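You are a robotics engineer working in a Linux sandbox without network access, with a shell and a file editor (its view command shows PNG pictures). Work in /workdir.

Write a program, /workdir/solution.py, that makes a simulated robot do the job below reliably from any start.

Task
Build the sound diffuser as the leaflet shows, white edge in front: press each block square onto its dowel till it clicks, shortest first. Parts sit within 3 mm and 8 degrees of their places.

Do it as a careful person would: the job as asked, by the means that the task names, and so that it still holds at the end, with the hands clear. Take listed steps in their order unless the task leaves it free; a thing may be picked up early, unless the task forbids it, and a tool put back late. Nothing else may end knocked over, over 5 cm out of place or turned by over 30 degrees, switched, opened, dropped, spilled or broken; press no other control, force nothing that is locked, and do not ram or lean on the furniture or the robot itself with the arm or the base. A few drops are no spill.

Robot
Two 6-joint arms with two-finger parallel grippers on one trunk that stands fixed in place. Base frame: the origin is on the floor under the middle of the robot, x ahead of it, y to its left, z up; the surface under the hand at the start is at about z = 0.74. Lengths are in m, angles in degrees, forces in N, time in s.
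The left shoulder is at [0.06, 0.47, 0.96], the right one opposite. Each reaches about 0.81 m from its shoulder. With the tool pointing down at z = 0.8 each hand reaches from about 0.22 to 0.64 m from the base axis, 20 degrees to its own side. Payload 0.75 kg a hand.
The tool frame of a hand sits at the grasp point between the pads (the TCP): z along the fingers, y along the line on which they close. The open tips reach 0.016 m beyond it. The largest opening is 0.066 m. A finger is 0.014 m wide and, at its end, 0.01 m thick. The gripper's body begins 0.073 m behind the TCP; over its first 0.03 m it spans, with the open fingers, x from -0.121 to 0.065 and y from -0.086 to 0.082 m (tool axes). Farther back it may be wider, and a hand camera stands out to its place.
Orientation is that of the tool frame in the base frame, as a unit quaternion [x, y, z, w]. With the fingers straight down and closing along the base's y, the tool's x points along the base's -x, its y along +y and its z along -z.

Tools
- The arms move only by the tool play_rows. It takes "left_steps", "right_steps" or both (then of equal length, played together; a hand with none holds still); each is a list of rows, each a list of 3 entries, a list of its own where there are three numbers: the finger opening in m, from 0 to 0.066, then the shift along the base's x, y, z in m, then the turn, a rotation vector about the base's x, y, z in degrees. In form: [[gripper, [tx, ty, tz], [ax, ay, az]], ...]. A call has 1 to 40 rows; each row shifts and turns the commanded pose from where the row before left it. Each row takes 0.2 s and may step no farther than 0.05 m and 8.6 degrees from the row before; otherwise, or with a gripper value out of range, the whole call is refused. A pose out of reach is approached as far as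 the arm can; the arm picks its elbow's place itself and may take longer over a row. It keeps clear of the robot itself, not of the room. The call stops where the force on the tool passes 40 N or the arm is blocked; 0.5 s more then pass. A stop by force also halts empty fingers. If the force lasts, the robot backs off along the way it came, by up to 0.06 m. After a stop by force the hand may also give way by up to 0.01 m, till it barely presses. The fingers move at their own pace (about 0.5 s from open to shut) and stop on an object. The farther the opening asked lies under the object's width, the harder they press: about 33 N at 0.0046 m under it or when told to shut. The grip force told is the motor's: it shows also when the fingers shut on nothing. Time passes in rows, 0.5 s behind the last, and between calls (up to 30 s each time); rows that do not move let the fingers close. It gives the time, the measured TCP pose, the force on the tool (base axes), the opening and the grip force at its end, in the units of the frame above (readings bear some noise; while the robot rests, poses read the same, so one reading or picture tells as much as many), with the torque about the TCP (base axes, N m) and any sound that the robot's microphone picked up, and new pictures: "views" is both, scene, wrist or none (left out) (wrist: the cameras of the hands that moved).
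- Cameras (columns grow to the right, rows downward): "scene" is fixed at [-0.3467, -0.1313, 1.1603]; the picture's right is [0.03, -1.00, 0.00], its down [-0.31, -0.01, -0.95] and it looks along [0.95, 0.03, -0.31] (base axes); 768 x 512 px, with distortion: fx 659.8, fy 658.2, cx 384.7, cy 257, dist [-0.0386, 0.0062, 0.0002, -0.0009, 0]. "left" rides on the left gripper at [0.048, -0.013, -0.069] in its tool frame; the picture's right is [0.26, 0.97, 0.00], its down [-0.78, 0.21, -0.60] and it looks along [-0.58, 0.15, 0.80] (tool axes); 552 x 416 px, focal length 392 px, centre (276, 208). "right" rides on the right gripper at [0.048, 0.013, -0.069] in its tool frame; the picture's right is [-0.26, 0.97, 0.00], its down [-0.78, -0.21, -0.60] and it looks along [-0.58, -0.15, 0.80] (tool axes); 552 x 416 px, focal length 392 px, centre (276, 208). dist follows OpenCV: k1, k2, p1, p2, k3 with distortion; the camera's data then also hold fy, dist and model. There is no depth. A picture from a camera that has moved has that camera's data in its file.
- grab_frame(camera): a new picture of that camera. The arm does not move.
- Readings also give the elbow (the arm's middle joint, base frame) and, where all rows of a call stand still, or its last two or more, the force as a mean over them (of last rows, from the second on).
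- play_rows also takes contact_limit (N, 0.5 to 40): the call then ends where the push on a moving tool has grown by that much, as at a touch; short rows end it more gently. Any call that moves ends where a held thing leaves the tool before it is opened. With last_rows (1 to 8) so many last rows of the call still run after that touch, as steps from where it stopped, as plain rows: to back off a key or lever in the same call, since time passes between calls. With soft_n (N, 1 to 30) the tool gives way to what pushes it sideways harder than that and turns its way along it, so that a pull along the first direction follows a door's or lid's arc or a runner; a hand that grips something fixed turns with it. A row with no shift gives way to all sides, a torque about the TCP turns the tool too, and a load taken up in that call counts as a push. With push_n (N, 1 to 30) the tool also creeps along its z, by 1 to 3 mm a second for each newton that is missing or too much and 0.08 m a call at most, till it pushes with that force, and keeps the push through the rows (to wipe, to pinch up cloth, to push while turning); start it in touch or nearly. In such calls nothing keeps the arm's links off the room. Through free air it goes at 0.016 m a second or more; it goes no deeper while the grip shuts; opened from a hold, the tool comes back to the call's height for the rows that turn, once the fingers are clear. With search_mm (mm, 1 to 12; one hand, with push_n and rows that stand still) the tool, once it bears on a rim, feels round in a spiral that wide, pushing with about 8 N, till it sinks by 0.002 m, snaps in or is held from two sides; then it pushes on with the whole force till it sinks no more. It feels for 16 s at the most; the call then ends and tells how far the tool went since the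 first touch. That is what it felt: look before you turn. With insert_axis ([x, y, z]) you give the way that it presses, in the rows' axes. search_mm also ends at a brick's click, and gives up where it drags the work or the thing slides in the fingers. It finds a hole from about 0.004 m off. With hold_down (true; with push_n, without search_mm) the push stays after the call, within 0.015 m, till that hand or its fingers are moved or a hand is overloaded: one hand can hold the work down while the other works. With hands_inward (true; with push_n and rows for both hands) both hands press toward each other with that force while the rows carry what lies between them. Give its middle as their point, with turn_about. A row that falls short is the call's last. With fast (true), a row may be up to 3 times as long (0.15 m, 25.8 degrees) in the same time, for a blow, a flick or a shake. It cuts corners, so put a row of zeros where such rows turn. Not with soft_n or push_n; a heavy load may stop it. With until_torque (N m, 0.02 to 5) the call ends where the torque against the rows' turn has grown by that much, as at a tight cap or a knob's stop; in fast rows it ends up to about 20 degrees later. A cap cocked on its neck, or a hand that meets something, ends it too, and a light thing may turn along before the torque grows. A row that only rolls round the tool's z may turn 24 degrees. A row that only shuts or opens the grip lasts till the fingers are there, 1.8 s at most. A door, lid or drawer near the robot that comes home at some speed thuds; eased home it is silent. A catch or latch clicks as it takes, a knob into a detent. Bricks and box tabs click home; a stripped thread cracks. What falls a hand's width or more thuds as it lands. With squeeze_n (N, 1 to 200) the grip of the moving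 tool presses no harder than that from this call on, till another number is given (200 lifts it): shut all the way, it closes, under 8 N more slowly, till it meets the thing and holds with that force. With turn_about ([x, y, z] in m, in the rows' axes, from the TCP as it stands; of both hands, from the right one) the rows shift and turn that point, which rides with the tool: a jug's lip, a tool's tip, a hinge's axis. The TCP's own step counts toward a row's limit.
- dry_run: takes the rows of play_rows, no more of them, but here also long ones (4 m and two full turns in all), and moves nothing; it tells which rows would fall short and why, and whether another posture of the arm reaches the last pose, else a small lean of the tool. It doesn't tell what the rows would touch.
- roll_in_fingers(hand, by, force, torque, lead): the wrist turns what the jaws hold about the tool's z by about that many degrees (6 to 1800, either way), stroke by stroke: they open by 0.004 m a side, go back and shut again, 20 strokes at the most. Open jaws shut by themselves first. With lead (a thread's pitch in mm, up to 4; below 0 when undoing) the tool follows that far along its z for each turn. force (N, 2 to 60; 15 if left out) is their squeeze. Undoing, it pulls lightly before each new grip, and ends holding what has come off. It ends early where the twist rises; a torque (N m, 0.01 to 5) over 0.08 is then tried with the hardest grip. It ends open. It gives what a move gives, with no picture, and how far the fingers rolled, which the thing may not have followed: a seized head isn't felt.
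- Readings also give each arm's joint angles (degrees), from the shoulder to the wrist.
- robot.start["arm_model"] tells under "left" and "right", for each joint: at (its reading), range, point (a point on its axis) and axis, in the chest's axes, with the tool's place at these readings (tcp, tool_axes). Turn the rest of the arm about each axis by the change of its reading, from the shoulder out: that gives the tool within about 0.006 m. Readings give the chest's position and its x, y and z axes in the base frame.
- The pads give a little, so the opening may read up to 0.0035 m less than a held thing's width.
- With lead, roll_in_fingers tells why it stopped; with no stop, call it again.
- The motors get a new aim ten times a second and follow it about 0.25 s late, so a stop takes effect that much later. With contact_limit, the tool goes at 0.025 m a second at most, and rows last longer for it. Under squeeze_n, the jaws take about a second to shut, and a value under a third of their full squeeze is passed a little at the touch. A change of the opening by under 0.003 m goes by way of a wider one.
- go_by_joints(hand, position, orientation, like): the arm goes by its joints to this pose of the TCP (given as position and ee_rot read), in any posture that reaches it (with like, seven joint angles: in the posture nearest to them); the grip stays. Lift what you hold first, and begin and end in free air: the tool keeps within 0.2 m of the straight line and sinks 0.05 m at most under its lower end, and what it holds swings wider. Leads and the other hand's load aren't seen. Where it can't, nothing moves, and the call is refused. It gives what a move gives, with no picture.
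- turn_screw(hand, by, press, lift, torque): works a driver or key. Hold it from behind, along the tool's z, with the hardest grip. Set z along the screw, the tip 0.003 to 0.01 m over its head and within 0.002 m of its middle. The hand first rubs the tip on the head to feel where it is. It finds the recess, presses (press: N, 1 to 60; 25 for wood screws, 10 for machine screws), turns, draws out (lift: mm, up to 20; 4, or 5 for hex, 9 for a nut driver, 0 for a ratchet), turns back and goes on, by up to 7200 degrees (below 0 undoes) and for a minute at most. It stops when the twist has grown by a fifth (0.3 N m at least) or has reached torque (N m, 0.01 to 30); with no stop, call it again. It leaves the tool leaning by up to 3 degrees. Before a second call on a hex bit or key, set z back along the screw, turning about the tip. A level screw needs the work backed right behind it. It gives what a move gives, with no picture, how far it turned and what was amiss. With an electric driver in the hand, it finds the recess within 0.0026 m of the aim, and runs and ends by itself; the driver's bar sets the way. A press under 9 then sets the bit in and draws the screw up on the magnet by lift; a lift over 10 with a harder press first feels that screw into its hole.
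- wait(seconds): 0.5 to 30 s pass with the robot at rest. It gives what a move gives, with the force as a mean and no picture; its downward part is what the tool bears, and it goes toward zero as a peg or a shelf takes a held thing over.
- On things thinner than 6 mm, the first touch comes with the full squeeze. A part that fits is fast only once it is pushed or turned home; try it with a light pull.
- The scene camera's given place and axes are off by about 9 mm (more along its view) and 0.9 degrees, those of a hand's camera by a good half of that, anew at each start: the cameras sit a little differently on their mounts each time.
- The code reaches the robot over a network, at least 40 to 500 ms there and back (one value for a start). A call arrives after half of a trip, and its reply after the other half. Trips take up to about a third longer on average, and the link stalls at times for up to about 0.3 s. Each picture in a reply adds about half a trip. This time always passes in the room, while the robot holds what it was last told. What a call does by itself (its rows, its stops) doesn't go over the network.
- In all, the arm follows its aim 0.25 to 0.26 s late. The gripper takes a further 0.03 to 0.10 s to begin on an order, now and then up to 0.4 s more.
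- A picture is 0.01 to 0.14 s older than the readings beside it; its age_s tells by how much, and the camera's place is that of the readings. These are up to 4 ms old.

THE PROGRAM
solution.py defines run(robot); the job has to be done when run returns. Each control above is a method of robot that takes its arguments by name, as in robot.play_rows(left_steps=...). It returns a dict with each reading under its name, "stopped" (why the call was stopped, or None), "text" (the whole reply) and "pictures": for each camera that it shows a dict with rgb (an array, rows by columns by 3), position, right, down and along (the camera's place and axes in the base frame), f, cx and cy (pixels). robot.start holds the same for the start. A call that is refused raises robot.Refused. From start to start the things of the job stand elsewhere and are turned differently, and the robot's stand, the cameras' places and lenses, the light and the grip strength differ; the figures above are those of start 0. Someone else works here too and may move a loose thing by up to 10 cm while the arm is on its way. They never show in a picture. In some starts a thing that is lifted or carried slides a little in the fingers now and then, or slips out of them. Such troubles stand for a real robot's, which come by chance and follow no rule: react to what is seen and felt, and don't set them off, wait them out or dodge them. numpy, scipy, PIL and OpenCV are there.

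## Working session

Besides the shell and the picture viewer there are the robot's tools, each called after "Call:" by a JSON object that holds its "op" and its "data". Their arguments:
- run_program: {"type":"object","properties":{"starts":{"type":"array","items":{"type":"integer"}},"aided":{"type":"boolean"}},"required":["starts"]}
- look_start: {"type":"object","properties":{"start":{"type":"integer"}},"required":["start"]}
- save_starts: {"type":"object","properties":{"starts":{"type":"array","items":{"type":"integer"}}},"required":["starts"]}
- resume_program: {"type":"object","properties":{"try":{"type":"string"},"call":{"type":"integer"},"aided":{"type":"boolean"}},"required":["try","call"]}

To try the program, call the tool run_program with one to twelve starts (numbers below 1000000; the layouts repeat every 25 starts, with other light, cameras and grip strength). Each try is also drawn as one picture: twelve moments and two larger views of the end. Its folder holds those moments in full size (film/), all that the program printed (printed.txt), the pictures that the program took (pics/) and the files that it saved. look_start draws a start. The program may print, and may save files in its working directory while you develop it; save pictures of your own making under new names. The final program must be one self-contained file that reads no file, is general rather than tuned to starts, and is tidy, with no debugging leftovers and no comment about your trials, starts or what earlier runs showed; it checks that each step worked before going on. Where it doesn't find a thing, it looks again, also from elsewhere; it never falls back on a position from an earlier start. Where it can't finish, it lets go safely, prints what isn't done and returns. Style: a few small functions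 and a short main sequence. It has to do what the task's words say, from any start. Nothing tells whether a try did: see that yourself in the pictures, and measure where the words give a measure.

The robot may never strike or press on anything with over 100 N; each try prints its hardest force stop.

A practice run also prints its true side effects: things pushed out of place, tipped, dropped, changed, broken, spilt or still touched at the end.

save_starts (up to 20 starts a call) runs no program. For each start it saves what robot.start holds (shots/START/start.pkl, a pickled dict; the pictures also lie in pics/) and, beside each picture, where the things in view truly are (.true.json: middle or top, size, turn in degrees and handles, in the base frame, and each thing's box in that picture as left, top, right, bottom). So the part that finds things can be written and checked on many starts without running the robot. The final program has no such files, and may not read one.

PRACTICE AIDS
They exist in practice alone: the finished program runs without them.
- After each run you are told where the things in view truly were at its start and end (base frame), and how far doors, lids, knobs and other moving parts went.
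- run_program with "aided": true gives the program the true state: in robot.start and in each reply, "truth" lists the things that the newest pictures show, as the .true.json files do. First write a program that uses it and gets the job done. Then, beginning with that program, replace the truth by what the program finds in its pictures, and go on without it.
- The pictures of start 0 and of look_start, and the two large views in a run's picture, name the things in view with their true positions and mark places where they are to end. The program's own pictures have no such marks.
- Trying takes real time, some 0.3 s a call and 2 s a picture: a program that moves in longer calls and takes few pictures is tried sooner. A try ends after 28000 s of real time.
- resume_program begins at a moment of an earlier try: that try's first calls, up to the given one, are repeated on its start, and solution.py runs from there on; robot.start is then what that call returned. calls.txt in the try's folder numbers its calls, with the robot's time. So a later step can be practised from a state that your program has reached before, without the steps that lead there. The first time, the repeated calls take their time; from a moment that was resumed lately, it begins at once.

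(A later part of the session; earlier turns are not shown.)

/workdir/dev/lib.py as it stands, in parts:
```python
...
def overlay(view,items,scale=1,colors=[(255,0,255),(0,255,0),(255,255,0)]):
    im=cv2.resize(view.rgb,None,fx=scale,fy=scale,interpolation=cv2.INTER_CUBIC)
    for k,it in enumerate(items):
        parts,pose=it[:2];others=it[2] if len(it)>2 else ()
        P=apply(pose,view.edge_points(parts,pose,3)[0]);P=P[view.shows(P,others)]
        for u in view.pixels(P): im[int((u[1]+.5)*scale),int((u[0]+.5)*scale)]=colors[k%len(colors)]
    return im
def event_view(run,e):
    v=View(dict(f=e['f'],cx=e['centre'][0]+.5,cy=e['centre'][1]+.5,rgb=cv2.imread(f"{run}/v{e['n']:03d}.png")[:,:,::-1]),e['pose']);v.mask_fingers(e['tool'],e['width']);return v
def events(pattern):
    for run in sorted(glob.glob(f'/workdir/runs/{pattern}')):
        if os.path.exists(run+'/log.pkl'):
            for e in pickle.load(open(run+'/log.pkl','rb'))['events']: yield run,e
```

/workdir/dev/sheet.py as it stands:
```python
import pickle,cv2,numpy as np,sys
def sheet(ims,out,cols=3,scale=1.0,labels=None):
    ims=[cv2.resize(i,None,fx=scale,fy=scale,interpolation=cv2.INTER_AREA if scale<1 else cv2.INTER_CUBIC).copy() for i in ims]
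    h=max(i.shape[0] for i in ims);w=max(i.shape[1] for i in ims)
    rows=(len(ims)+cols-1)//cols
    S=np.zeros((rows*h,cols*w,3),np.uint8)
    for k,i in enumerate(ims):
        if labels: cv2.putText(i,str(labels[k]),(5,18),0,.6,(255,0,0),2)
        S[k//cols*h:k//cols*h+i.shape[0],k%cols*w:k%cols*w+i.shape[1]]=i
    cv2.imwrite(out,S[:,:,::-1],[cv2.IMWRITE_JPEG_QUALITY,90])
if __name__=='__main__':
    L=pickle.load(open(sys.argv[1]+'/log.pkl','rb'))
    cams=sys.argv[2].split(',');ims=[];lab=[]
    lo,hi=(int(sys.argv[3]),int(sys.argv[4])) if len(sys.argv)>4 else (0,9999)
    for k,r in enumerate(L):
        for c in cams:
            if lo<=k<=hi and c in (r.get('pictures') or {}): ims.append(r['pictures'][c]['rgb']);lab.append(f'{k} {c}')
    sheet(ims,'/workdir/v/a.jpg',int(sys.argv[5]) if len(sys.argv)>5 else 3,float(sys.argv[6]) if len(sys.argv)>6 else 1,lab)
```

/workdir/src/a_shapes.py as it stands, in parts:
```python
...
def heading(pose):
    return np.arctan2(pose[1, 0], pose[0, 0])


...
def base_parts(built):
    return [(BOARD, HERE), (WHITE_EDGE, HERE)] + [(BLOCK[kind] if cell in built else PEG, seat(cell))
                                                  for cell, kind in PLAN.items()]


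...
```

```bash
cd /workdir && cat dev/t_plan.py && cat dev/ed.py && cat dev/build.py && cat dev/x_topple.py && cat dev/lib.py
```

```text
from lib import *
import lib
# offline planner check on true layouts: python dev/t_plan.py mode starts...   (mode: plain, moved, fallen)
mode=sys.argv[1];out=[];G=lib.__dict__
def lean_of(p): return -np.degrees(np.arcsin(p[2,0]))
def f_pick(arm,b,k,pose,hand): b.blocks.remove(k);arm.load=k.kind;arm.held=inv(hand);out.append(f'{arm.side[0]}{lean_of(pose@hand):.0f}')
def f_put(arm,b,spot): b.blocks.append(Block(arm.load,spot));out[-1]+='>'+('' if is_level(spot) else 'L')+'%.0f,%.0f'%tuple(apply(inv(b.tray),spot[:3,3])[:2]*100)
def f_press(arm,b,cell,facing): b.built.add(cell);out[-1]=out[-1][1:]
def f_draw(arm,b,excess):
    room=apply(inv(b.tray),b.base[:3,3])[1]+TRAY_HALF;ok=plan_drawing(arm,b)[0]<np.inf and room>.01;d=min(max(min(excess,.04),excess-.035),room)
    if ok: b.base=level(*-b.tray[:3,1]*(d-.003))@b.base@level(0,0,0,rng.normal(0,.08))
    b.allowance=max(b.allowance,overreach(b)+.015);out.append('D%.0f'%(d*1000) if ok else 'noD')
G.update(pick=f_pick,put_down=f_put,press_home=f_press,release=lambda *a:0,sight_base=lambda *a:False,draw_base=f_draw,find_hole=lambda *a:0,mend=lambda *a:0)
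for s in [int(a) for a in sys.argv[2:]] or range(25):
    rng=np.random.default_rng(s);out.clear()
    t0=time.time();b=Bench(Rb(s%25));B,bl=truth(s%25);b.base=B;b.blocks=[Block(k,p) for k,p in bl];b.tray=tray_under(b);b.surveyed=True
    for kind,n in b.missing().items():
        for x,y in product((-.1035,-.0345,.0345),(-.1035,-.0345,.0345,.1035)):
            p=b.tray@level(x,y,.009)
            if abs(y-[-.1035,-.0345,.0345,.1035][list(HEIGHT).index(kind)])<.01 and b.missing() and all(norm(k.pose[:2,3]-p[:2,3])>.03 for k in b.blocks): b.blocks.append(Block(kind,p))
    b.leaflet=placed(LEAFLET_SLOPE,level(*B[:3,3],heading(b.tray)))
    when=rng.integers(0,15) if mode in('moved','fallen') else -1;mis=0
    b.base=b.base@level(*rng.normal(0,.003,2),0,rng.normal(0,.02))
    if mode=='base':
        for _ in range(500):
            r=rng.uniform(.03,.1);a=rng.uniform(0,7);n=level(r*np.cos(a),r*np.sin(a),0)@B@level(0,0,0,rng.uniform(-.35,.35));c=apply(inv(b.tray)@n,BOARD.corners)
            if c[:,0].min()>.13 and c[:,0].max()<.41 and c[:,1].min()>-.22 and apply(inv(b.leaflet[0][1])@n,BOARD.corners)[:,1].max()<.17: b.base=n;break
        out.append('[base %.0f,%.0f %.0f]'%(*(inv(b.tray)@b.base)[:2,3]*100,np.degrees(heading(inv(b.tray)@b.base))))
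    try:
        for _ in range(60):
            if len(b.built)==15: break
            if mode!='plain' and len(b.built)==when:
                when=-1;k=min(b.standing(PLAN[next_cell(b)]),key=lambda k:norm(k.pose[:3,3]-b.arms[0].shoulder));b.blocks.remove(k);g=b.ground()
                for _ in range(300):
                    r=rng.uniform(.02,.1 if mode=='moved' else .07);a=rng.uniform(0,7);p=k.pose[:3,3]+(r*np.cos(a),r*np.sin(a),0);t=apply(inv(b.tray),p)
                    on=abs(t[:2]).max()<.125;p[2]=TRAY_TOP if on else TABLE
                    n=Block(k.kind,level(*p,rng.uniform(0,7))@(lying(k.kind) if mode=='fallen' else HERE));c=n.corners()
                    if t[1]>-.19 and (on or abs(t[:2]).max()>.15) and g.headroom((c+c[:,None]).reshape(-1,3)/2+(0,0,.01),.003)>0: k=n;break
                b.blocks.append(k);out.append('[%s %.0f,%.0f]'%(k.kind,*apply(inv(b.tray),k.middle())[:2]*100))
            try: G['build_next'](b)
            except Mishap as m:
                mis+=1;out.append('M')
                if mis>2: raise
    except Mishap as m: out.append('FAIL '+str(m))
    print(s,len(b.built),' '.join(out) if len(b.built)<15 else [o for o in out if o[0] in '[DnM']+[sum('>' in o for o in out)],'%.0fs'%(time.time()-t0),flush=True)
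def sub(path, old, new, count=1):
    s=open(path).read(); assert s.count(old)>=1, (path, old); assert count!=1 or s.count(old)==1,(path,old,s.count(old)); open(path,'w').write(s.replace(old,new))
def between(path, a, b, new):
    s=open(path).read(); i=s.index(a); j=s.index(b,i) if b else len(s); open(path,'w').write(s[:i]+new+s[j:])
A,B,C,D,E,F=['/workdir/src/'+n for n in ('a_shapes.py','b_vision.py','c_arm.py','d_bench.py','e_plan.py','f_work.py')]
Z='/workdir/src/z_debug.py'
import sys,glob
src='\n\n'.join(open(f).read() for f in sorted(glob.glob('/workdir/src/[a-y]_*.py')))
if 'final' not in sys.argv:
    src+='\n\n'+open('/workdir/src/z_debug.py').read()
    for a in sys.argv[1:]: src+='\n\n'+open(a).read()
compile(src,'solution.py','exec')
open('/workdir/solution.py','w').write(src);print(len(src.splitlines()),'lines')
# ---- test footer: lays blocks down on purpose
_rng = np.random.default_rng(int(_tm.time() * 1000) % 100000); _toppled = set()
def topple(bench, kind):
    posture = lying(kind); plans = []
    for block in bench.standing(kind):
        ground = bench.ground(block)
        goals = [s @ level(0, 0, 0, _rng.uniform(0, 7)) @ posture for s in free_spots(bench) for _ in range(6)]
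        _rng.shuffle(goals)
        for goal in goals[:60]:
            if not has_room(ground, Block(kind, goal)): continue
            for arm, turn, lean in product(bench.arms, (0, np.pi), rad([-42, -36, -30, 48, 54, 60])):
                hand = inv(posture) @ level(min(0.025 - HEIGHT[kind] / 2, 0), 0, 0, turn) @ fingertips(SIDE - DEPTH, lean, DEPTH / 2)
                if effort(arm, ground, goal @ hand, 0.045, GAPE) < 1:
                    for pose in quarters(block.pose):
                        if effort(arm, ground, pose @ hand, 0.045, GAPE) < 1:
                            _say("TOPPLE", kind); move_block(bench, arm, block, pose, hand, goal); return True
    return False
_build_next = build_next
def build_next(bench):
    kind = PLAN[next_cell(bench)]
    left = sum(b.kind == kind for b in bench.blocks)
    if kind not in _toppled and left <= _LEFT and not any(b.lies() for b in bench.blocks) and topple(bench, kind):
        _toppled.add(kind); bench.surveyed = False; return
    _build_next(bench)
import os; _LEFT = 3 if int(os.getcwd().split("start")[-1]) in (5, 6, 9, 12) else -1
import sys,glob,pickle,json,time,os
sys.path.insert(0,'/workdir/dev')
from sheet import sheet
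def source(): return '\n\n'.join(open(f).read() for f in sorted(glob.glob('/workdir/src/[a-y]_*.py')))
exec(compile(source(),'all_src','exec'))
np.set_printoptions(precision=2,suppress=True,linewidth=200)
def things(s):
    th={}
    for c in ['scene','left','right']:
        for t in json.load(open(f'/workdir/shots/{s}/pics/000_{c}.true.json'))['things']: th[tuple(t['centre'])]=t
    return list(th.values())
def truth(s):
    T=things(s);b=[t for t in T if 'base' in t['name']][0]
    return level(*b['centre'][:2],TABLE,rad(b['yaw'])),[(t['name'].split()[0],level(*t['centre'][:2],TRAY_TOP,rad(t['yaw']))) for t in T if t['name'].split()[0] in HEIGHT]
class Rb:
    def __init__(s,n): s.start=pickle.load(open(f'/workdir/shots/{n}/start.pkl','rb'))
def overlay(view,items,scale=1,colors=[(255,0,255),(0,255,0),(255,255,0)]):
    im=cv2.resize(view.rgb,None,fx=scale,fy=scale,interpolation=cv2.INTER_CUBIC)
    for k,it in enumerate(items):
        parts,pose=it[:2];others=it[2] if len(it)>2 else ()
        P=apply(pose,view.edge_points(parts,pose,3)[0]);P=P[view.shows(P,others)]
        for u in view.pixels(P): im[int((u[1]+.5)*scale),int((u[0]+.5)*scale)]=colors[k%len(colors)]
    return im
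def event_view(run,e):
    v=View(dict(f=e['f'],cx=e['centre'][0]+.5,cy=e['centre'][1]+.5,rgb=cv2.imread(f"{run}/v{e['n']:03d}.png")[:,:,::-1]),e['pose']);v.mask_fingers(e['tool'],e['width']);return v
def events(pattern):
    for run in sorted(glob.glob(f'/workdir/runs/{pattern}')):
        if os.path.exists(run+'/log.pkl'):
            for e in pickle.load(open(run+'/log.pkl','rb'))['events']: yield run,e
```

View /workdir/start0/pics/000_scene.png

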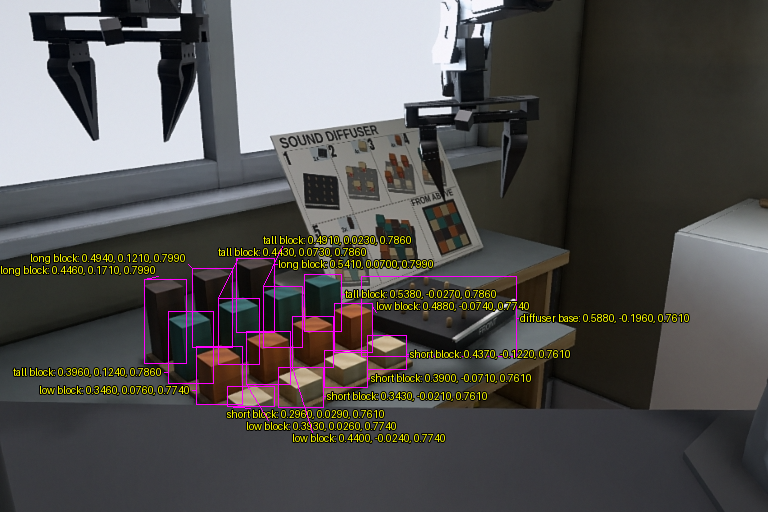

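```bash
cd /workdir && python dev/build.py
```

```text
1480 lines
```

Call:
{"op": "run_program", "data": {"starts": [40,43,44,45,47,48]}}

```text
start 40: the program ran to its end; ended at 916 s after 588 calls; force stops 0; side effects: none; picture: runs/021_start40/film.png
truly, at the start (base frame, m): diffuser base middle [0.577, -0.135, 0.761], turned -50.0 degrees; low block middle [0.337, 0.13, 0.774], turned -45.0 degrees; short block middle [0.289, 0.081, 0.761], turned -45.0 degrees; tall block middle [0.386, 0.179, 0.786], turned -45.0 degrees; short block middle [0.337, 0.033, 0.761], turned -45.0 degrees; long block middle [0.435, 0.228, 0.799], turned -45.0 degrees; low block middle [0.386, 0.081, 0.774], turned -45.0 degrees; long block middle [0.484, 0.179, 0.799], turned -45.0 degrees; short block middle [0.386, -0.016, 0.761], turned -45.0 degrees; tall block middle [0.435, 0.13, 0.786], turned -45.0 degrees; long block middle [0.532, 0.13, 0.799], turned -45.0 degrees; tall block middle [0.484, 0.081, 0.786], turned -45.0 degrees; tall block middle [0.532, 0.033, 0.786], turned -45.0 degrees; low block middle [0.435, 0.033, 0.774], turned -45.0 degrees; short block middle [0.435, -0.065, 0.761], turned -45.0 degrees; low block middle [0.484, -0.016, 0.774], turned -45.0 degrees
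truly, at the end (base frame, m): diffuser base middle [0.577, -0.135, 0.761], turned -50.0 degrees; low block middle [0.493, -0.127, 0.793], turned -50.0 degrees; short block middle [0.519, -0.158, 0.781], turned -140.0 degrees; tall block middle [0.544, -0.189, 0.806], turned -141.0 degrees; short block middle [0.57, -0.219, 0.781], turned -50.0 degrees; long block middle [0.523, -0.102, 0.818], turned -50.0 degrees; low block middle [0.575, -0.163, 0.793], turned -51.0 degrees; long block middle [0.601, -0.194, 0.818], turned -50.0 degrees; short block middle [0.554, -0.076, 0.781], turned -50.0 degrees; tall block middle [0.58, -0.107, 0.806], turned -50.0 degrees; long block middle [0.606, -0.137, 0.818], turned -51.0 degrees; tall block middle [0.631, -0.168, 0.806], turned -50.0 degrees; tall block middle [0.585, -0.05, 0.806], turned -50.0 degrees; low block middle [0.61, -0.081, 0.793], turned -50.0 degrees; short block middle [0.636, -0.112, 0.781], turned -51.0 degrees; low block middle [0.662, -0.142, 0.793], turned -50.0 degrees
15 of 15 blocks are pressed on.

start 43: the program ran to its end; ended at 989 s after 572 calls; force stops 0; side effects: none; picture: runs/021_start43/film.png
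truly, at the start (base frame, m): diffuser base middle [0.577, -0.22, 0.761], turned -41.0 degrees; low block middle [0.337, 0.059, 0.774], turned -45.0 degrees; short block middle [0.288, 0.011, 0.761], turned -45.0 degrees; tall block middle [0.386, 0.108, 0.786], turned -45.0 degrees; short block middle [0.337, -0.038, 0.761], turned -45.0 degrees; long block middle [0.435, 0.157, 0.799], turned -45.0 degrees; low block middle [0.386, 0.011, 0.774], turned -45.0 degrees; long block middle [0.484, 0.108, 0.799], turned -45.0 degrees; short block middle [0.386, -0.087, 0.761], turned -45.0 degrees; tall block middle [0.435, 0.059, 0.786], turned -45.0 degrees; long block middle [0.532, 0.059, 0.799], turned -45.0 degrees; tall block middle [0.484, 0.011, 0.786], turned -45.0 degrees; tall block middle [0.532, -0.038, 0.786], turned -45.0 degrees; low block middle [0.435, -0.038, 0.774], turned -45.0 degrees; short block middle [0.435, -0.136, 0.761], turned -45.0 degrees; low block middle [0.484, -0.087, 0.774], turned -45.0 degrees
truly, at the end (base frame, m): diffuser base middle [0.576, -0.221, 0.761], turned -42.0 degrees; low block middle [0.491, -0.226, 0.793], turned -42.0 degrees; short block middle [0.521, -0.252, 0.781], turned -131.0 degrees; tall block middle [0.551, -0.279, 0.806], turned -42.0 degrees; short block middle [0.581, -0.305, 0.781], turned -41.0 degrees; long block middle [0.518, -0.196, 0.818], turned 48.0 degrees; low block middle [0.578, -0.249, 0.793], turned -42.0 degrees; long block middle [0.608, -0.275, 0.818], turned -42.0 degrees; short block middle [0.544, -0.166, 0.781], turned -42.0 degrees; tall block middle [0.574, -0.192, 0.806], turned -42.0 degrees; long block middle [0.604, -0.219, 0.818], turned -41.0 degrees; tall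 block middle [0.571, -0.136, 0.806], turned -41.0 degrees; tall block middle [0.634, -0.245, 0.806], turned -42.0 degrees; low block middle [0.601, -0.162, 0.793], turned -42.0 degrees; short block middle [0.631, -0.189, 0.781], turned -42.0 degrees; low block middle [0.661, -0.215, 0.793], turned -41.0 degrees
Trouble: the block is not in the fingers
15 of 15 blocks are pressed on.

start 44: the program ran to its end; ended at 942 s after 540 calls; force stops 0; side effects: none; picture: runs/021_start44/film.png
truly, at the start (base frame, m): diffuser base middle [0.589, -0.196, 0.761], turned -48.0 degrees; low block middle [0.337, 0.059, 0.774], turned -45.0 degrees; short block middle [0.288, 0.011, 0.761], turned -45.0 degrees; tall block middle [0.386, 0.108, 0.786], turned -45.0 degrees; short block middle [0.337, -0.038, 0.761], turned -45.0 degrees; long block middle [0.435, 0.157, 0.799], turned -45.0 degrees; low block middle [0.386, 0.011, 0.774], turned -45.0 degrees; long block middle [0.484, 0.108, 0.799], turned -45.0 degrees; short block middle [0.386, -0.087, 0.761], turned -45.0 degrees; tall block middle [0.435, 0.059, 0.786], turned -45.0 degrees; long block middle [0.532, 0.059, 0.799], turned -45.0 degrees; tall block middle [0.484, 0.011, 0.786], turned -45.0 degrees; tall block middle [0.532, -0.038, 0.786], turned -45.0 degrees; low block middle [0.435, -0.038, 0.774], turned -45.0 degrees; short block middle [0.435, -0.136, 0.761], turned -45.0 degrees; low block middle [0.484, -0.087, 0.774], turned -45.0 degrees
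truly, at the end (base frame, m): diffuser base middle [0.589, -0.197, 0.761], turned -48.0 degrees; low block middle [0.674, -0.202, 0.793], turned -49.0 degrees; short block middle [0.648, -0.172, 0.781], turned -49.0 degrees; tall block middle [0.558, -0.252, 0.806], turned -49.0 degrees; short block middle [0.531, -0.222, 0.781], turned -138.0 degrees; long block middle [0.535, -0.165, 0.818], turned -49.0 degrees; low block middle [0.505, -0.192, 0.793], turned -49.0 degrees; long block middle [0.614, -0.255, 0.818], turned -49.0 degrees; short block middle [0.584, -0.282, 0.781], turned -49.0 degrees; tall block middle [0.591, -0.169, 0.806], turned -49.0 degrees; long block middle [0.618, -0.199, 0.818], turned -49.0 degrees; tall block middle [0.594, -0.112, 0.806], turned -49.0 degrees; tall block middle [0.644, -0.228, 0.806], turned -49.0 degrees; low block middle [0.621, -0.142, 0.793], turned -49.0 degrees; short block middle [0.565, -0.139, 0.781], turned -49.0 degrees; low block middle [0.588, -0.225, 0.793], turned -49.0 degrees
Trouble: the fingers missed
15 of 15 blocks are pressed on.

start 45: the program ran to its end; ended at 979 s after 546 calls; force stops 0; side effects: none; picture: runs/021_start45/film.png
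truly, at the start (base frame, m): diffuser base middle [0.576, -0.231, 0.761], turned -40.0 degrees; low block middle [0.343, 0.072, 0.774], turned -46.0 degrees; short block middle [0.294, 0.024, 0.761], turned -46.0 degrees; tall block middle [0.392, 0.12, 0.786], turned -46.0 degrees; short block middle [0.342, -0.026, 0.761], turned -46.0 degrees; long block middle [0.441, 0.169, 0.799], turned -46.0 degrees; low block middle [0.391, 0.023, 0.774], turned -46.0 degrees; long block middle [0.49, 0.119, 0.799], turned -46.0 degrees; short block middle [0.39, -0.075, 0.761], turned -46.0 degrees; tall block middle [0.44, 0.071, 0.786], turned -46.0 degrees; long block middle [0.538, 0.07, 0.799], turned -46.0 degrees; tall block middle [0.489, 0.022, 0.786], turned -46.0 degrees; tall block middle [0.537, -0.027, 0.786], turned -46.0 degrees; low block middle [0.44, -0.027, 0.774], turned -46.0 degrees; short block middle [0.439, -0.124, 0.761], turned -46.0 degrees; low block middle [0.488, -0.076, 0.774], turned -46.0 degrees
truly, at the end (base frame, m): diffuser base middle [0.576, -0.232, 0.761], turned -40.0 degrees; low block middle [0.491, -0.238, 0.793], turned -40.0 degrees; short block middle [0.522, -0.264, 0.781], turned -130.0 degrees; tall block middle [0.552, -0.29, 0.806], turned -41.0 degrees; short block middle [0.583, -0.316, 0.781], turned -41.0 degrees; long block middle [0.517, -0.208, 0.818], turned -40.0 degrees; low block middle [0.578, -0.26, 0.793], turned -40.0 degrees; long block middle [0.609, -0.286, 0.818], turned -40.0 degrees; short block middle [0.543, -0.177, 0.781], turned -40.0 degrees; tall block middle [0.574, -0.203, 0.806], turned -40.0 degrees; long block middle [0.604, -0.229, 0.818], turned -41.0 degrees; tall block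 middle [0.569, -0.147, 0.806], turned -41.0 degrees; tall block middle [0.635, -0.255, 0.806], turned -41.0 degrees; low block middle [0.6, -0.173, 0.793], turned -40.0 degrees; short block middle [0.63, -0.199, 0.781], turned -40.0 degrees; low block middle [0.661, -0.225, 0.793], turned -40.0 degrees
15 of 15 blocks are pressed on.

start 47: the program ran to its end; ended at 1110 s after 661 calls; force stops 0; side effects: none; picture: runs/021_start47/film.png
truly, at the start (base frame, m): diffuser base middle [0.592, -0.133, 0.761], turned -49.0 degrees; low block middle [0.376, 0.173, 0.774], turned -43.0 degrees; short block middle [0.329, 0.122, 0.761], turned -43.0 degrees; tall block middle [0.422, 0.223, 0.786], turned -43.0 degrees; short block middle [0.379, 0.075, 0.761], turned -43.0 degrees; long block middle [0.469, 0.274, 0.799], turned -43.0 degrees; low block middle [0.426, 0.126, 0.774], turned -43.0 degrees; long block middle [0.52, 0.227, 0.799], turned -43.0 degrees; short block middle [0.43, 0.028, 0.761], turned -43.0 degrees; tall block middle [0.473, 0.176, 0.786], turned -43.0 degrees; long block middle [0.571, 0.18, 0.799], turned -43.0 degrees; tall block middle [0.524, 0.13, 0.786], turned -43.0 degrees; tall block middle [0.574, 0.083, 0.786], turned -43.0 degrees; low block middle [0.477, 0.079, 0.774], turned -43.0 degrees; short block middle [0.481, -0.019, 0.761], turned -43.0 degrees; low block middle [0.528, 0.032, 0.774], turned -43.0 degrees
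truly, at the end (base frame, m): diffuser base middle [0.592, -0.133, 0.761], turned -49.0 degrees; low block middle [0.507, -0.127, 0.793], turned -139.0 degrees; short block middle [0.534, -0.157, 0.781], turned -139.0 degrees; tall block middle [0.597, -0.048, 0.806], turned -139.0 degrees; short block middle [0.586, -0.217, 0.781], turned -49.0 degrees; long block middle [0.537, -0.101, 0.818], turned -49.0 degrees; low block middle [0.59, -0.161, 0.793], turned -49.0 degrees; long block middle [0.616, -0.191, 0.818], turned -49.0 degrees; short block middle [0.65, -0.108, 0.781], turned -49.0 degrees; tall block middle [0.646, -0.165, 0.806], turned -139.0 degrees; long block middle [0.62, -0.134, 0.818], turned -50.0 degrees; tall block middle [0.594, -0.104, 0.806], turned -139.0 degrees; tall block middle [0.56, -0.187, 0.806], turned -139.0 degrees; low block middle [0.624, -0.078, 0.793], turned -49.0 degrees; short block middle [0.567, -0.074, 0.781], turned -49.0 degrees; low block middle [0.676, -0.138, 0.793], turned -49.0 degrees
Trouble: the block is not in the fingers
15 of 15 blocks are pressed on.

start 48: the program ran to its end; ended at 1419 s after 697 calls; force stops 0; side effects: none; picture: runs/021_start48/film.png
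truly, at the start (base frame, m): diffuser base middle [0.6, -0.058, 0.761], turned -54.0 degrees; low block middle [0.328, 0.201, 0.774], turned -45.0 degrees; short block middle [0.28, 0.152, 0.761], turned -45.0 degrees; tall block middle [0.377, 0.25, 0.786], turned -45.0 degrees; short block middle [0.328, 0.103, 0.761], turned -45.0 degrees; long block middle [0.426, 0.299, 0.799], turned -45.0 degrees; low block middle [0.377, 0.152, 0.774], turned -45.0 degrees; long block middle [0.474, 0.25, 0.799], turned -45.0 degrees; short block middle [0.377, 0.055, 0.761], turned -45.0 degrees; tall block middle [0.426, 0.201, 0.786], turned -45.0 degrees; long block middle [0.523, 0.201, 0.799], turned -45.0 degrees; tall block middle [0.475, 0.152, 0.786], turned -45.0 degrees; tall block middle [0.524, 0.104, 0.786], turned -45.0 degrees; low block middle [0.426, 0.103, 0.774], turned -45.0 degrees; short block middle [0.421, -0.009, 0.761], turned 102.0 degrees; low block middle [0.475, 0.055, 0.774], turned -45.0 degrees
truly, at the end (base frame, m): diffuser base middle [0.575, -0.081, 0.761], turned -57.0 degrees; low block middle [0.492, -0.063, 0.793], turned 33.0 degrees; short block middle [0.559, -0.02, 0.781], turned -57.0 degrees; tall block middle [0.581, -0.054, 0.806], turned -148.0 degrees; short block middle [0.636, -0.066, 0.781], turned -57.0 degrees; long block middle [0.59, -0.143, 0.818], turned -58.0 degrees; low block middle [0.568, -0.109, 0.793], turned -57.0 degrees; long block middle [0.525, -0.042, 0.818], turned -58.0 degrees; short block middle [0.556, -0.164, 0.781], turned -58.0 degrees; tall block middle [0.624, -0.121, 0.806], turned -148.0 degrees; long block middle [0.602, -0.088, 0.818], turned -58.0 degrees; tall block middle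 [0.535, -0.131, 0.806], turned -147.0 degrees; tall block middle [0.593, 0.001, 0.806], turned -57.0 degrees; low block middle [0.657, -0.1, 0.793], turned -57.0 degrees; short block middle [0.513, -0.097, 0.781], turned -148.0 degrees; low block middle [0.614, -0.032, 0.793], turned -58.0 degrees
Trouble: the base is not where it was
Trouble: a tall block is not where it was
15 of 15 blocks are pressed on.
```

```bash
cd /workdir && ls runs/021_start48 | grep -v '^v[0-9]' && cat dev/lg.sh && grep -h "residuals" runs/021_*/log.txt | cut -c1-100 | head -30 && grep -n "MISHAP\|pop\|mend\|STOPPED [^N]" runs/021_*/log.txt | cut -c1-200; python dev/presses.py 021 | tail -12
```

```text
calls.txt
film
film.png
log.pkl
log.txt
pics
printed.txt
solution.py
awk -F'[][ ]' -v a=$2 -v b=$3 '$2>=a && $2<=b' /workdir/runs/$1/log.txt | sed 's/true-est \[[^]]*\] //; s/  */ /g; s/ t=[0-9]*//; s/SEARCH.*first touch/SEARCH/' | grep -v "picture\|\] lower\|\] sight_\|\] close_on" | cut -c1-${4:-130}
[6 t=25]    residuals [0.7 0.2 1.2 0.2 0.4]
[7 t=29]    residuals [0.7 0.2 1.2 0.3 0.4 0.4]
[15 t=68]    residuals [0.3 0.4 0.2 0.3 0.7]
[16 t=72]    residuals [0.3 0.4 0.2 0.2 0.7 0.4]
[6 t=26]    residuals [0.3 0.3 0.6 0.4 0.3]
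[7 t=29]    residuals [0.1 0.2 0.7 0.5 0.2 0.9]
[18 t=92]    residuals [0.4 0.3 0.4 0.4 0.4]
[19 t=96]    residuals [0.4 0.3 0.4 0.5 0.4 0.2]
[15 t=70]    residuals [0.3 1.1 0.8 0.3 0.7]
[16 t=74]    residuals [0.4 1.2 0.8 0.3 0.7 0.3]
[6 t=24]    residuals [0.7 0.4 1.  0.4 0.3]
[7 t=28]    residuals [0.5 0.6 1.1 0.4 0.2 0.6]
[18 t=94]    residuals [0.2 0.7 0.4 0.7 0.9]
[20 t=99]    residuals [0.3 0.6 0.5 0.7 1.  0.5]
[6 t=22]    residuals [0.3 0.2 0.6 0.4 0.2]
[7 t=26]    residuals [0.3 0.2 0.7 0.3 0.2 0.4]
[15 t=67]    residuals [0.2 0.3 0.2 0.1 0.6]
[17 t=72]    residuals [0.2 0.3 0.2 0.2 0.6 0.6]
[6 t=24]    residuals [0.4 0.6 0.8 0.4 0.8]
[7 t=28]    residuals [0.3 0.7 0.7 0.3 0.8 0.3]
[17 t=84]    residuals [0.5 0.3 0.2 0.6 0.1]
[18 t=88]    residuals [0.5 0.5 0.2 0.5 0.1 0.4]
runs/021_start40/log.txt:220:[182 t=316]    HEARD snap STOPPED stopped in row 6 (right hand): it sank and bears again, or is held from two sides; the commanded pose is now the measured one
runs/021_start43/log.txt:564:[497 t=824]    HEARD None STOPPED stopped in row 8 (right hand): the held thing left the tool; the commanded pose is now the measured one
runs/021_start43/log.txt:565:[497 t=824]    MISHAP the block is not in the fingers
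runs/021_start44/log.txt:217:[190 t=377]    HEARD snap STOPPED stopped in row 6 (right hand): it sank and bears again, or is held from two sides; the commanded pose is now the measured one
runs/021_start44/log.txt:327:[290 t=539]      MISHAP the fingers missed
runs/021_start44/log.txt:587:[486 t=844]    HEARD snap STOPPED stopped in row 6 (right hand): it sank and bears again, or is held from two sides; the commanded pose is now the measured one
runs/021_start45/log.txt:354:[304 t=572]    HEARD snap STOPPED stopped in row 6 (right hand): it sank and bears again, or is held from two sides; the commanded pose is now the measured one
runs/021_start47/log.txt:362:[313 t=544]    HEARD snap STOPPED stopped in row 6 (right hand): it sank and bears again, or is held from two sides; the commanded pose is now the measured one
runs/021_start47/log.txt:423:[364 t=631]    HEARD snap STOPPED stopped in row 6 (right hand): it sank and bears again, or is held from two sides; the commanded pose is now the measured one
runs/021_start47/log.txt:553:[483 t=830]    HEARD None STOPPED stopped in row 9 (right hand): the held thing left the tool; the commanded pose is now the measured one
runs/021_start47/log.txt:554:[483 t=830]    MISHAP the block is not in the fingers
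runs/021_start48/log.txt:116:[100 t=246]    MISHAP the base is not where it was
runs/021_start48/log.txt:420:[348 t=732]    HEARD snap STOPPED stopped in row 6 (right hand): it sank and bears again, or is held from two sides; the commanded pose is now the measured one
runs/021_start48/log.txt:591:[500 t=1037]      MISHAP a tall block is not where it was
runs/021_start40
  153 (0, 3) low lean 32 n 26 bias [nan nan] last [-0.8 -1.5 15.4] end [-0.2 -1.3  0.1] stall  S 1 L 4 ['snap']
  282 (0, 0) tall lean 36 n 19 bias [nan nan] last [ 0.8 -0.7 25.7] end [ 0.8 -0.9  0.1] stall  S 0 L 2 ['snap']
  346 (1, 1) tall lean 40 n 23 bias [0. 0.] last [-0.7 -0.3 50.3] end [ 0.8 -0.7 -0.3] stall  S 0 L 2 ['snap']
  507 (2, 3) long lean 20 n 27 bias [0. 0.] last [-0.8  0.6 76.5] end [ 1.4 -0.9 -0.2] stall  S 0 L 2 ['snap']
runs/021_start43
  155 (0, 3) low lean 24 n 16 bias [nan nan] last [-0.4 -2.3 26.4] end [ 0.2 -0.1 -0.1] stall  S 0 L 2 ['snap']/workdir/dev/presses.py:28: RuntimeWarning: Mean of empty slice
  bias=np.nanmean(ab[:,9:11]-ab[:,:2]-np.c_[ab[:,4],-ab[:,3]]*np.pi/180*H[p['kind']]/2,0) if len(ab) else np.zeros(2)
Traceback (most recent call last):
  File "/workdir/dev/presses.py", line 25, in <module>
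    R=np.array(p['rows']);A=R[(R[:,-1]==1)]
                               ~^^^^^^
IndexError: too many indices for array: array is 1-dimensional, but 2 were indexed
```

View /workdir/runs/021_start48/film.png

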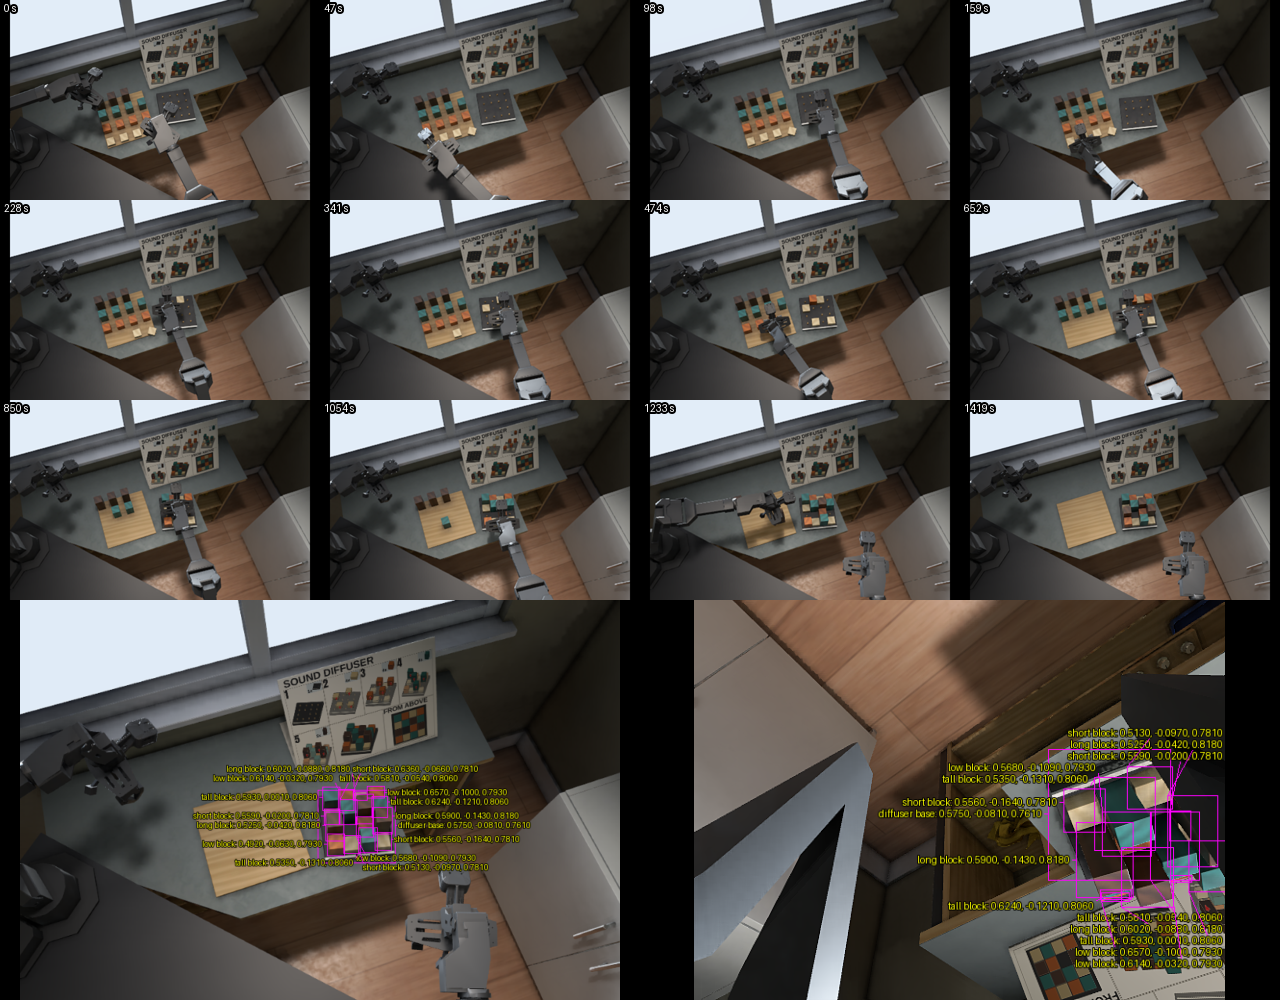

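```bash
cd /workdir && awk -F'[][ ]' '$2>=280 && $2<=310' runs/021_start44/log.txt | sed 's/  */ /g' | cut -c1-220; grep -A1 "survey" runs/021_start44/log.txt | grep -v picture | cut -c1-330; echo; awk -F'[][ ]' '$2>=92 && $2<=112' runs/021_start48/log.txt | sed 's/  */ /g' | cut -c1-160
```

```text
[281 t=521] picture 53 right
[281 t=521] -> fit q 0.89 n 1109 (600.2 -192.0 739.7 y-47.2 t0.2)
[281 t=521] -> (600.2 -192.0 739.7 y-47.2 t0.2)
[281 t=521] pick right tall (542.3 -32.4 749.0 y45.3 t0.0) lean 24 roll 4
[281 t=521] sight_block 
[282 t=525] picture 54 right
[284 t=530] picture 55 right
[284 t=530] -> (543.4 -35.1 748.9 y45.2 t0.0)
[286 t=533] close_on 
[290 t=539] MISHAP the fingers missed
[290 t=539] let_go 
[292 t=542] survey 
[293 t=546] picture 56 right
[294 t=550] picture 57 right
[294 t=550] -> missing {} tray (442.2 13.2 740.0 y-44.3 t0.0)
[294 t=550] sight_base 
[296 t=556] picture 58 right
[296 t=556] -> fit q 0.89 n 1145 (600.3 -192.4 739.6 y-47.2 t0.1)
[296 t=556] -> (600.3 -192.4 739.6 y-47.2 t0.1)
[296 t=556] pick right tall (472.7 -0.7 749.0 y34.7 t0.0) lean 24 roll -16
[296 t=556] sight_block 
[297 t=561] picture 59 right
[299 t=565] picture 60 right
[299 t=565] -> (474.3 -2.2 749.8 y34.6 t0.0)
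[301 t=569] close_on 
[305 t=574] press_home (1, 3) tall
[306 t=579] est [ 3.7 -1.4 96.9] [ 0.7 -0.7 -0. ] F [ 5.3 -2.4 1.3]
[307 t=580] est [ 1.1 4. 67.4] [ 0.6 -0. -0. ] F [ 7.9 -3.8 1.1]
[307 t=580] sight_load 
[307 t=580] picture 61 right
[307 t=580] -> fit q 0.99 n 210 (652.7 -220.1 835.4 y43.5 t0.7)
[307 t=580] -> held changed [-1.3 0.1 0.4] [-0.1 0.4 0.7]
[307 t=580] lower 
[308 t=582] est [-0.8 1.2 64.4] [-0.2 0.5 0.9] F [ 5.1 -2.6 1. ]
[309 t=583] est [-1.5 -0.2 57.3] [-0. 0.2 0.4] F [ 6.9 -2.7 1.3]
[310 t=584] est [-4.5 0.4 40.2] [0.4 1.1 0.3] F [-2. 1.6 0.3]
[7 t=30]  survey 
--
[292 t=542]  survey 

[92 t=230] est [-0.3 -0.1 11.7] [-0. -0.3 0.1] F [ 2.4 -0.3 1.7]
[93 t=232] est [-0.1 -0.3 6.9] [ 0. -0.1 0.1] F [-6.3 -1.3 1.2]
[94 t=233] est [ 0.5 -0. 4.8] [-0. -0.3 0.1] F [-2.3 -0.8 5. ]
[95 t=234] HEARD snap STOPPED None
[95 t=234] est [ 0.4 -0.3 0.1] [-0. -0.2 0.1] F [-10.7 -2.9 6.8]
[95 t=234] release 
[98 t=239] sight_base 
[100 t=246] picture 28 right
[100 t=246] -> fit q 0.09 n 598 (571.5 -85.3 739.3 y-59.2 t0.3)
[100 t=246] -> fit q 0.38 n 671 (559.1 -88.4 727.9 y-58.2 t5.1)
[100 t=246] MISHAP the base is not where it was
[100 t=246] let_go 
[102 t=251] find_base 
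[103 t=252] picture 29 right
[103 t=252] -> fit q 0.21 n 502 (411.9 227.6 736.3 y-46.7 t5.6)
[103 t=252] -> fit q 0.24 n 535 (420.3 206.0 747.0 y44.3 t1.6)
[104 t=256] picture 30 left
[104 t=256] -> fit q 0.26 n 499 (429.8 221.7 746.8 y-44.8 t1.1)
[104 t=256] -> fit q 0.27 n 434 (731.9 136.6 742.6 y46.2 t2.3)
[105 t=264] picture 31 right
[105 t=264] -> fit q 0.78 n 736 (571.3 -86.1 740.4 y-57.2 t0.3)
[105 t=264] survey 
[106 t=270] picture 32 right
[107 t=277] picture 33 right
[107 t=277] -> missing {} tray (425.8 149.6 740.0 y-44.9 t0.0)
[107 t=277] sight_base 
[109 t=286] picture 34 right
[109 t=286] -> fit q 0.89 n 602 (571.6 -84.3 739.0 y-57.3 t0.8)
[109 t=286] -> (571.6 -84.3 739.0 y-57.3 t0.8)
[109 t=286] pick right short (418.9 -10.8 749.0 y12.0 t0.0) lean 16 roll -44
[109 t=286] sight_block 
[110 t=292] picture 35 right
```

```bash
cd /workdir && awk -F'[][ ]' '$2>=478 && $2<=516' runs/021_start48/log.txt | sed 's/  */ /g' | cut -c1-200; grep -A1 "missing" runs/021_start48/log.txt | cut -c1-330; cat dev/views.py
```

```text
[480 t=992] put_down (426.0 55.4 749.0 y-44.9 t0.0)
[481 t=997] est [ 0.2 -1.2 99.9] [-1.6 1.8 0.1] F [0.8 0.1 1.9]
[482 t=998] est [-0.5 0.4 83.9] [-0.3 0.1 -0.2] F [ 9.9 -0.2 -1.3]
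[483 t=999] est [-1.1 -0.6 68.1] [-0. -0.2 -0.1] F [ 1.1 -0.1 1.3]
[484 t=1000] est [-0.7 -1.2 52.1] [ 0.1 0.2 -0.1] F [1.6 0.1 1.4]
[485 t=1002] est [-0.8 -0.3 34.3] [ 0.2 -0. -0.1] F [0.9 0.8 2. ]
[486 t=1003] est [ 0.1 -0.4 16.8] [ 0.1 -0.2 -0.1] F [1.2 0.1 1.1]
[486 t=1003] sight_load 
[486 t=1003] picture 85 left
[486 t=1003] -> fit q 0.87 n 203 (425.6 54.7 765.1 y-44.6 t0.2)
[486 t=1003] -> held changed [ 0.1 -0.4 -0.8] [-0.3 0.2 0.3]
[486 t=1003] lower 
[487 t=1005] est [ 0.4 -0.6 10.4] [-0.2 -0. 0.2] F [ 0.8 -0.1 2. ]
[488 t=1006] est [ 0.1 -0.6 4.5] [-0.2 0.1 0.1] F [ 1.2 -0.5 1.1]
[489 t=1007] est [-0.1 0.5 -0.6] [-0.2 0.2 0.3] F [ 0.6 -0.3 2.3]
[490 t=1008] est [ 1.7 0.5 -1. ] [-0.2 -0.4 0.2] F [-0.5 -0.6 12.7]
[490 t=1008] release 
[493 t=1014] sight_base 
[496 t=1025] picture 86 right
[496 t=1025] -> fit q 0.85 n 1504 (572.8 -84.6 739.9 y-57.5 t0.3)
[496 t=1025] -> (572.8 -84.6 739.9 y-57.5 t0.3)
[496 t=1025] pick right tall (427.6 54.5 749.0 y45.1 t0.0) lean 20 roll -11
[496 t=1025] sight_block 
[497 t=1029] picture 87 right
[499 t=1034] picture 88 right
[500 t=1037] picture 89 right
[500 t=1037] MISHAP a tall block is not where it was
[500 t=1037] let_go 
[502 t=1041] survey 
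[503 t=1044] picture 90 right
[504 t=1048] picture 91 right
[504 t=1048] -> missing {} tray (425.8 149.6 740.0 y-44.9 t0.0)
[504 t=1048] sight_base 
[506 t=1055] picture 92 right
[506 t=1055] -> fit q 0.84 n 1539 (572.6 -85.1 739.3 y-57.5 t0.2)
[506 t=1055] -> (572.6 -85.1 739.3 y-57.5 t0.2)
[506 t=1055] pick right tall (395.9 124.6 749.0 y46.6 t0.0) lean 32 roll -17
[506 t=1055] sight_block 
[507 t=1060] picture 93 right
[509 t=1066] picture 94 right
[509 t=1066] -> (395.8 123.8 749.8 y46.0 t0.0)
[511 t=1070] close_on 
[515 t=1075] press_home (3, 2) tall
[516 t=1080] est [ 4.1 1.2 89.4] [ 0.7 -0.2 -0.4] F [ 1.6 -0.3 1.3]
[11 t=53]   -> missing {} tray (425.8 149.6 740.0 y-44.9 t0.0)
        short(328 100 749) low(475 52 749) short(376 52 749) low(377 149 749) low(328 198 749) tall(425 198 749) short(279 149 749) tall(376 247 749) long(426 297 749) long(475 248 749) long(525 200 749) short(420 -12 749) tall(473 149 749) low(425 101 749) tall(523 102 749)
--
[107 t=277]   -> missing {} tray (425.8 149.6 740.0 y-44.9 t0.0)
        short(419 -11 749) low(327 199 749) tall(376 248 749) short(376 52 749) low(376 150 749) tall(426 200 749) long(426 299 749) long(524 201 749) long(477 251 749) low(474 52 749) tall(473 148 749) low(425 101 749) tall(522 101 749)
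--
[504 t=1048]   -> missing {} tray (425.8 149.6 740.0 y-44.9 t0.0)
        tall(396 125 749) long(426 297 749) long(474 248 749) long(523 198 749)
from lib import *
# python dev/views.py run n n n ... : pictures with the model of that moment
ims=[]
for run,e in events(sys.argv[1]):
    if str(e['n']) in sys.argv[2:]:
        v=event_view(run,e);items=[([(BLOCK[k],HERE)],p) for k,p in e['blocks']]
        im=overlay(v,items,colors=[(255,0,255)]);cv2.putText(im,str(e['n']),(5,20),0,.7,(0,255,0),2);ims.append(im)
while len(ims)%3 and len(ims)>3: ims.append(ims[0]*0)
cv2.imwrite('/workdir/v/a.jpg',np.vstack([np.hstack(ims[i:i+3]) for i in range(0,len(ims),3)])[:,:,::-1])
```

```bash
cd /workdir && cat > dev/vb.py <<'E'
from lib import *
# python dev/vb.py run n n ... : pictures with the base model of that moment
ims=[]
for run,e in events(sys.argv[1]):
    if str(e['n']) in sys.argv[2:]:
        v=event_view(run,e);items=[(base_parts(e['built']),e['base'])] if e['base'] is not None else []
        im=overlay(v,items,colors=[(255,0,255)]);cv2.putText(im,str(e['n']),(5,20),0,.7,(0,255,0),2);ims.append(im)
        print(e['n'],e['built'],None if e['base'] is None else (e['base'][:3,3]*1000,np.degrees(heading(e['base']))))
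while len(ims)%3 and len(ims)>3: ims.append(ims[0]*0)
cv2.imwrite('/workdir/v/a.jpg',np.vstack([np.hstack(ims[i:i+3]) for i in range(0,len(ims),3)])[:,:,::-1])
E
python dev/vb.py 021_start48 24 28 34; grep -n "sight_base\|draw_base\|fit q" runs/021_start48/log.txt | sed -n 12,30p | cut -c1-120
```

```text
24 {(0, 2)} (array([571.55, -86.44, 739.3 ]), np.float64(-57.42200241734249))
28 {(1, 0), (0, 2)} (array([572.35, -85.59, 739.67]), np.float64(-57.417353477800695))
34 {(1, 0), (0, 2)} (array([571.34, -86.08, 740.  ]), np.float64(-57.18812401025599))
37:[17 t=84]     -> fit q 0.71 n 1462 (426.2 154.0 739.5 y-44.6 t0.3)
40:[18 t=88]     -> fit q 0.64 n 1517 (424.5 151.4 739.4 y-44.9 t0.2)
43:[18 t=88]  draw_base 
44:[18 t=88]    sight_base 
46:[22 t=101]       -> fit q 0.89 n 741 (597.6 -61.9 739.6 y-53.9 t0.1)
50:[33 t=121]    sight_base 
52:[36 t=126]       -> fit q 0.88 n 737 (571.8 -86.0 739.5 y-57.4 t0.1)
54:[36 t=126]  sight_base 
56:[39 t=132]     -> fit q 0.95 n 493 (571.5 -86.4 739.3 y-57.4 t0.2)
71:[57 t=169]       -> fit q 0.94 n 220 (632.1 -71.4 800.8 y32.5 t0.5)
83:[67 t=182]  sight_base 
85:[70 t=188]     -> fit q 0.94 n 567 (572.3 -85.6 739.7 y-57.4 t0.1)
100:[88 t=225]       -> fit q 0.93 n 236 (554.9 -26.0 801.4 y32.0 t0.7)
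112:[98 t=239]  sight_base 
114:[100 t=246]     -> fit q 0.09 n 598 (571.5 -85.3 739.3 y-59.2 t0.3)
115:[100 t=246]     -> fit q 0.38 n 671 (559.1 -88.4 727.9 y-58.2 t5.1)
120:[103 t=252]     -> fit q 0.21 n 502 (411.9 227.6 736.3 y-46.7 t5.6)
121:[103 t=252]     -> fit q 0.24 n 535 (420.3 206.0 747.0 y44.3 t1.6)
123:[104 t=256]     -> fit q 0.26 n 499 (429.8 221.7 746.8 y-44.8 t1.1)
```

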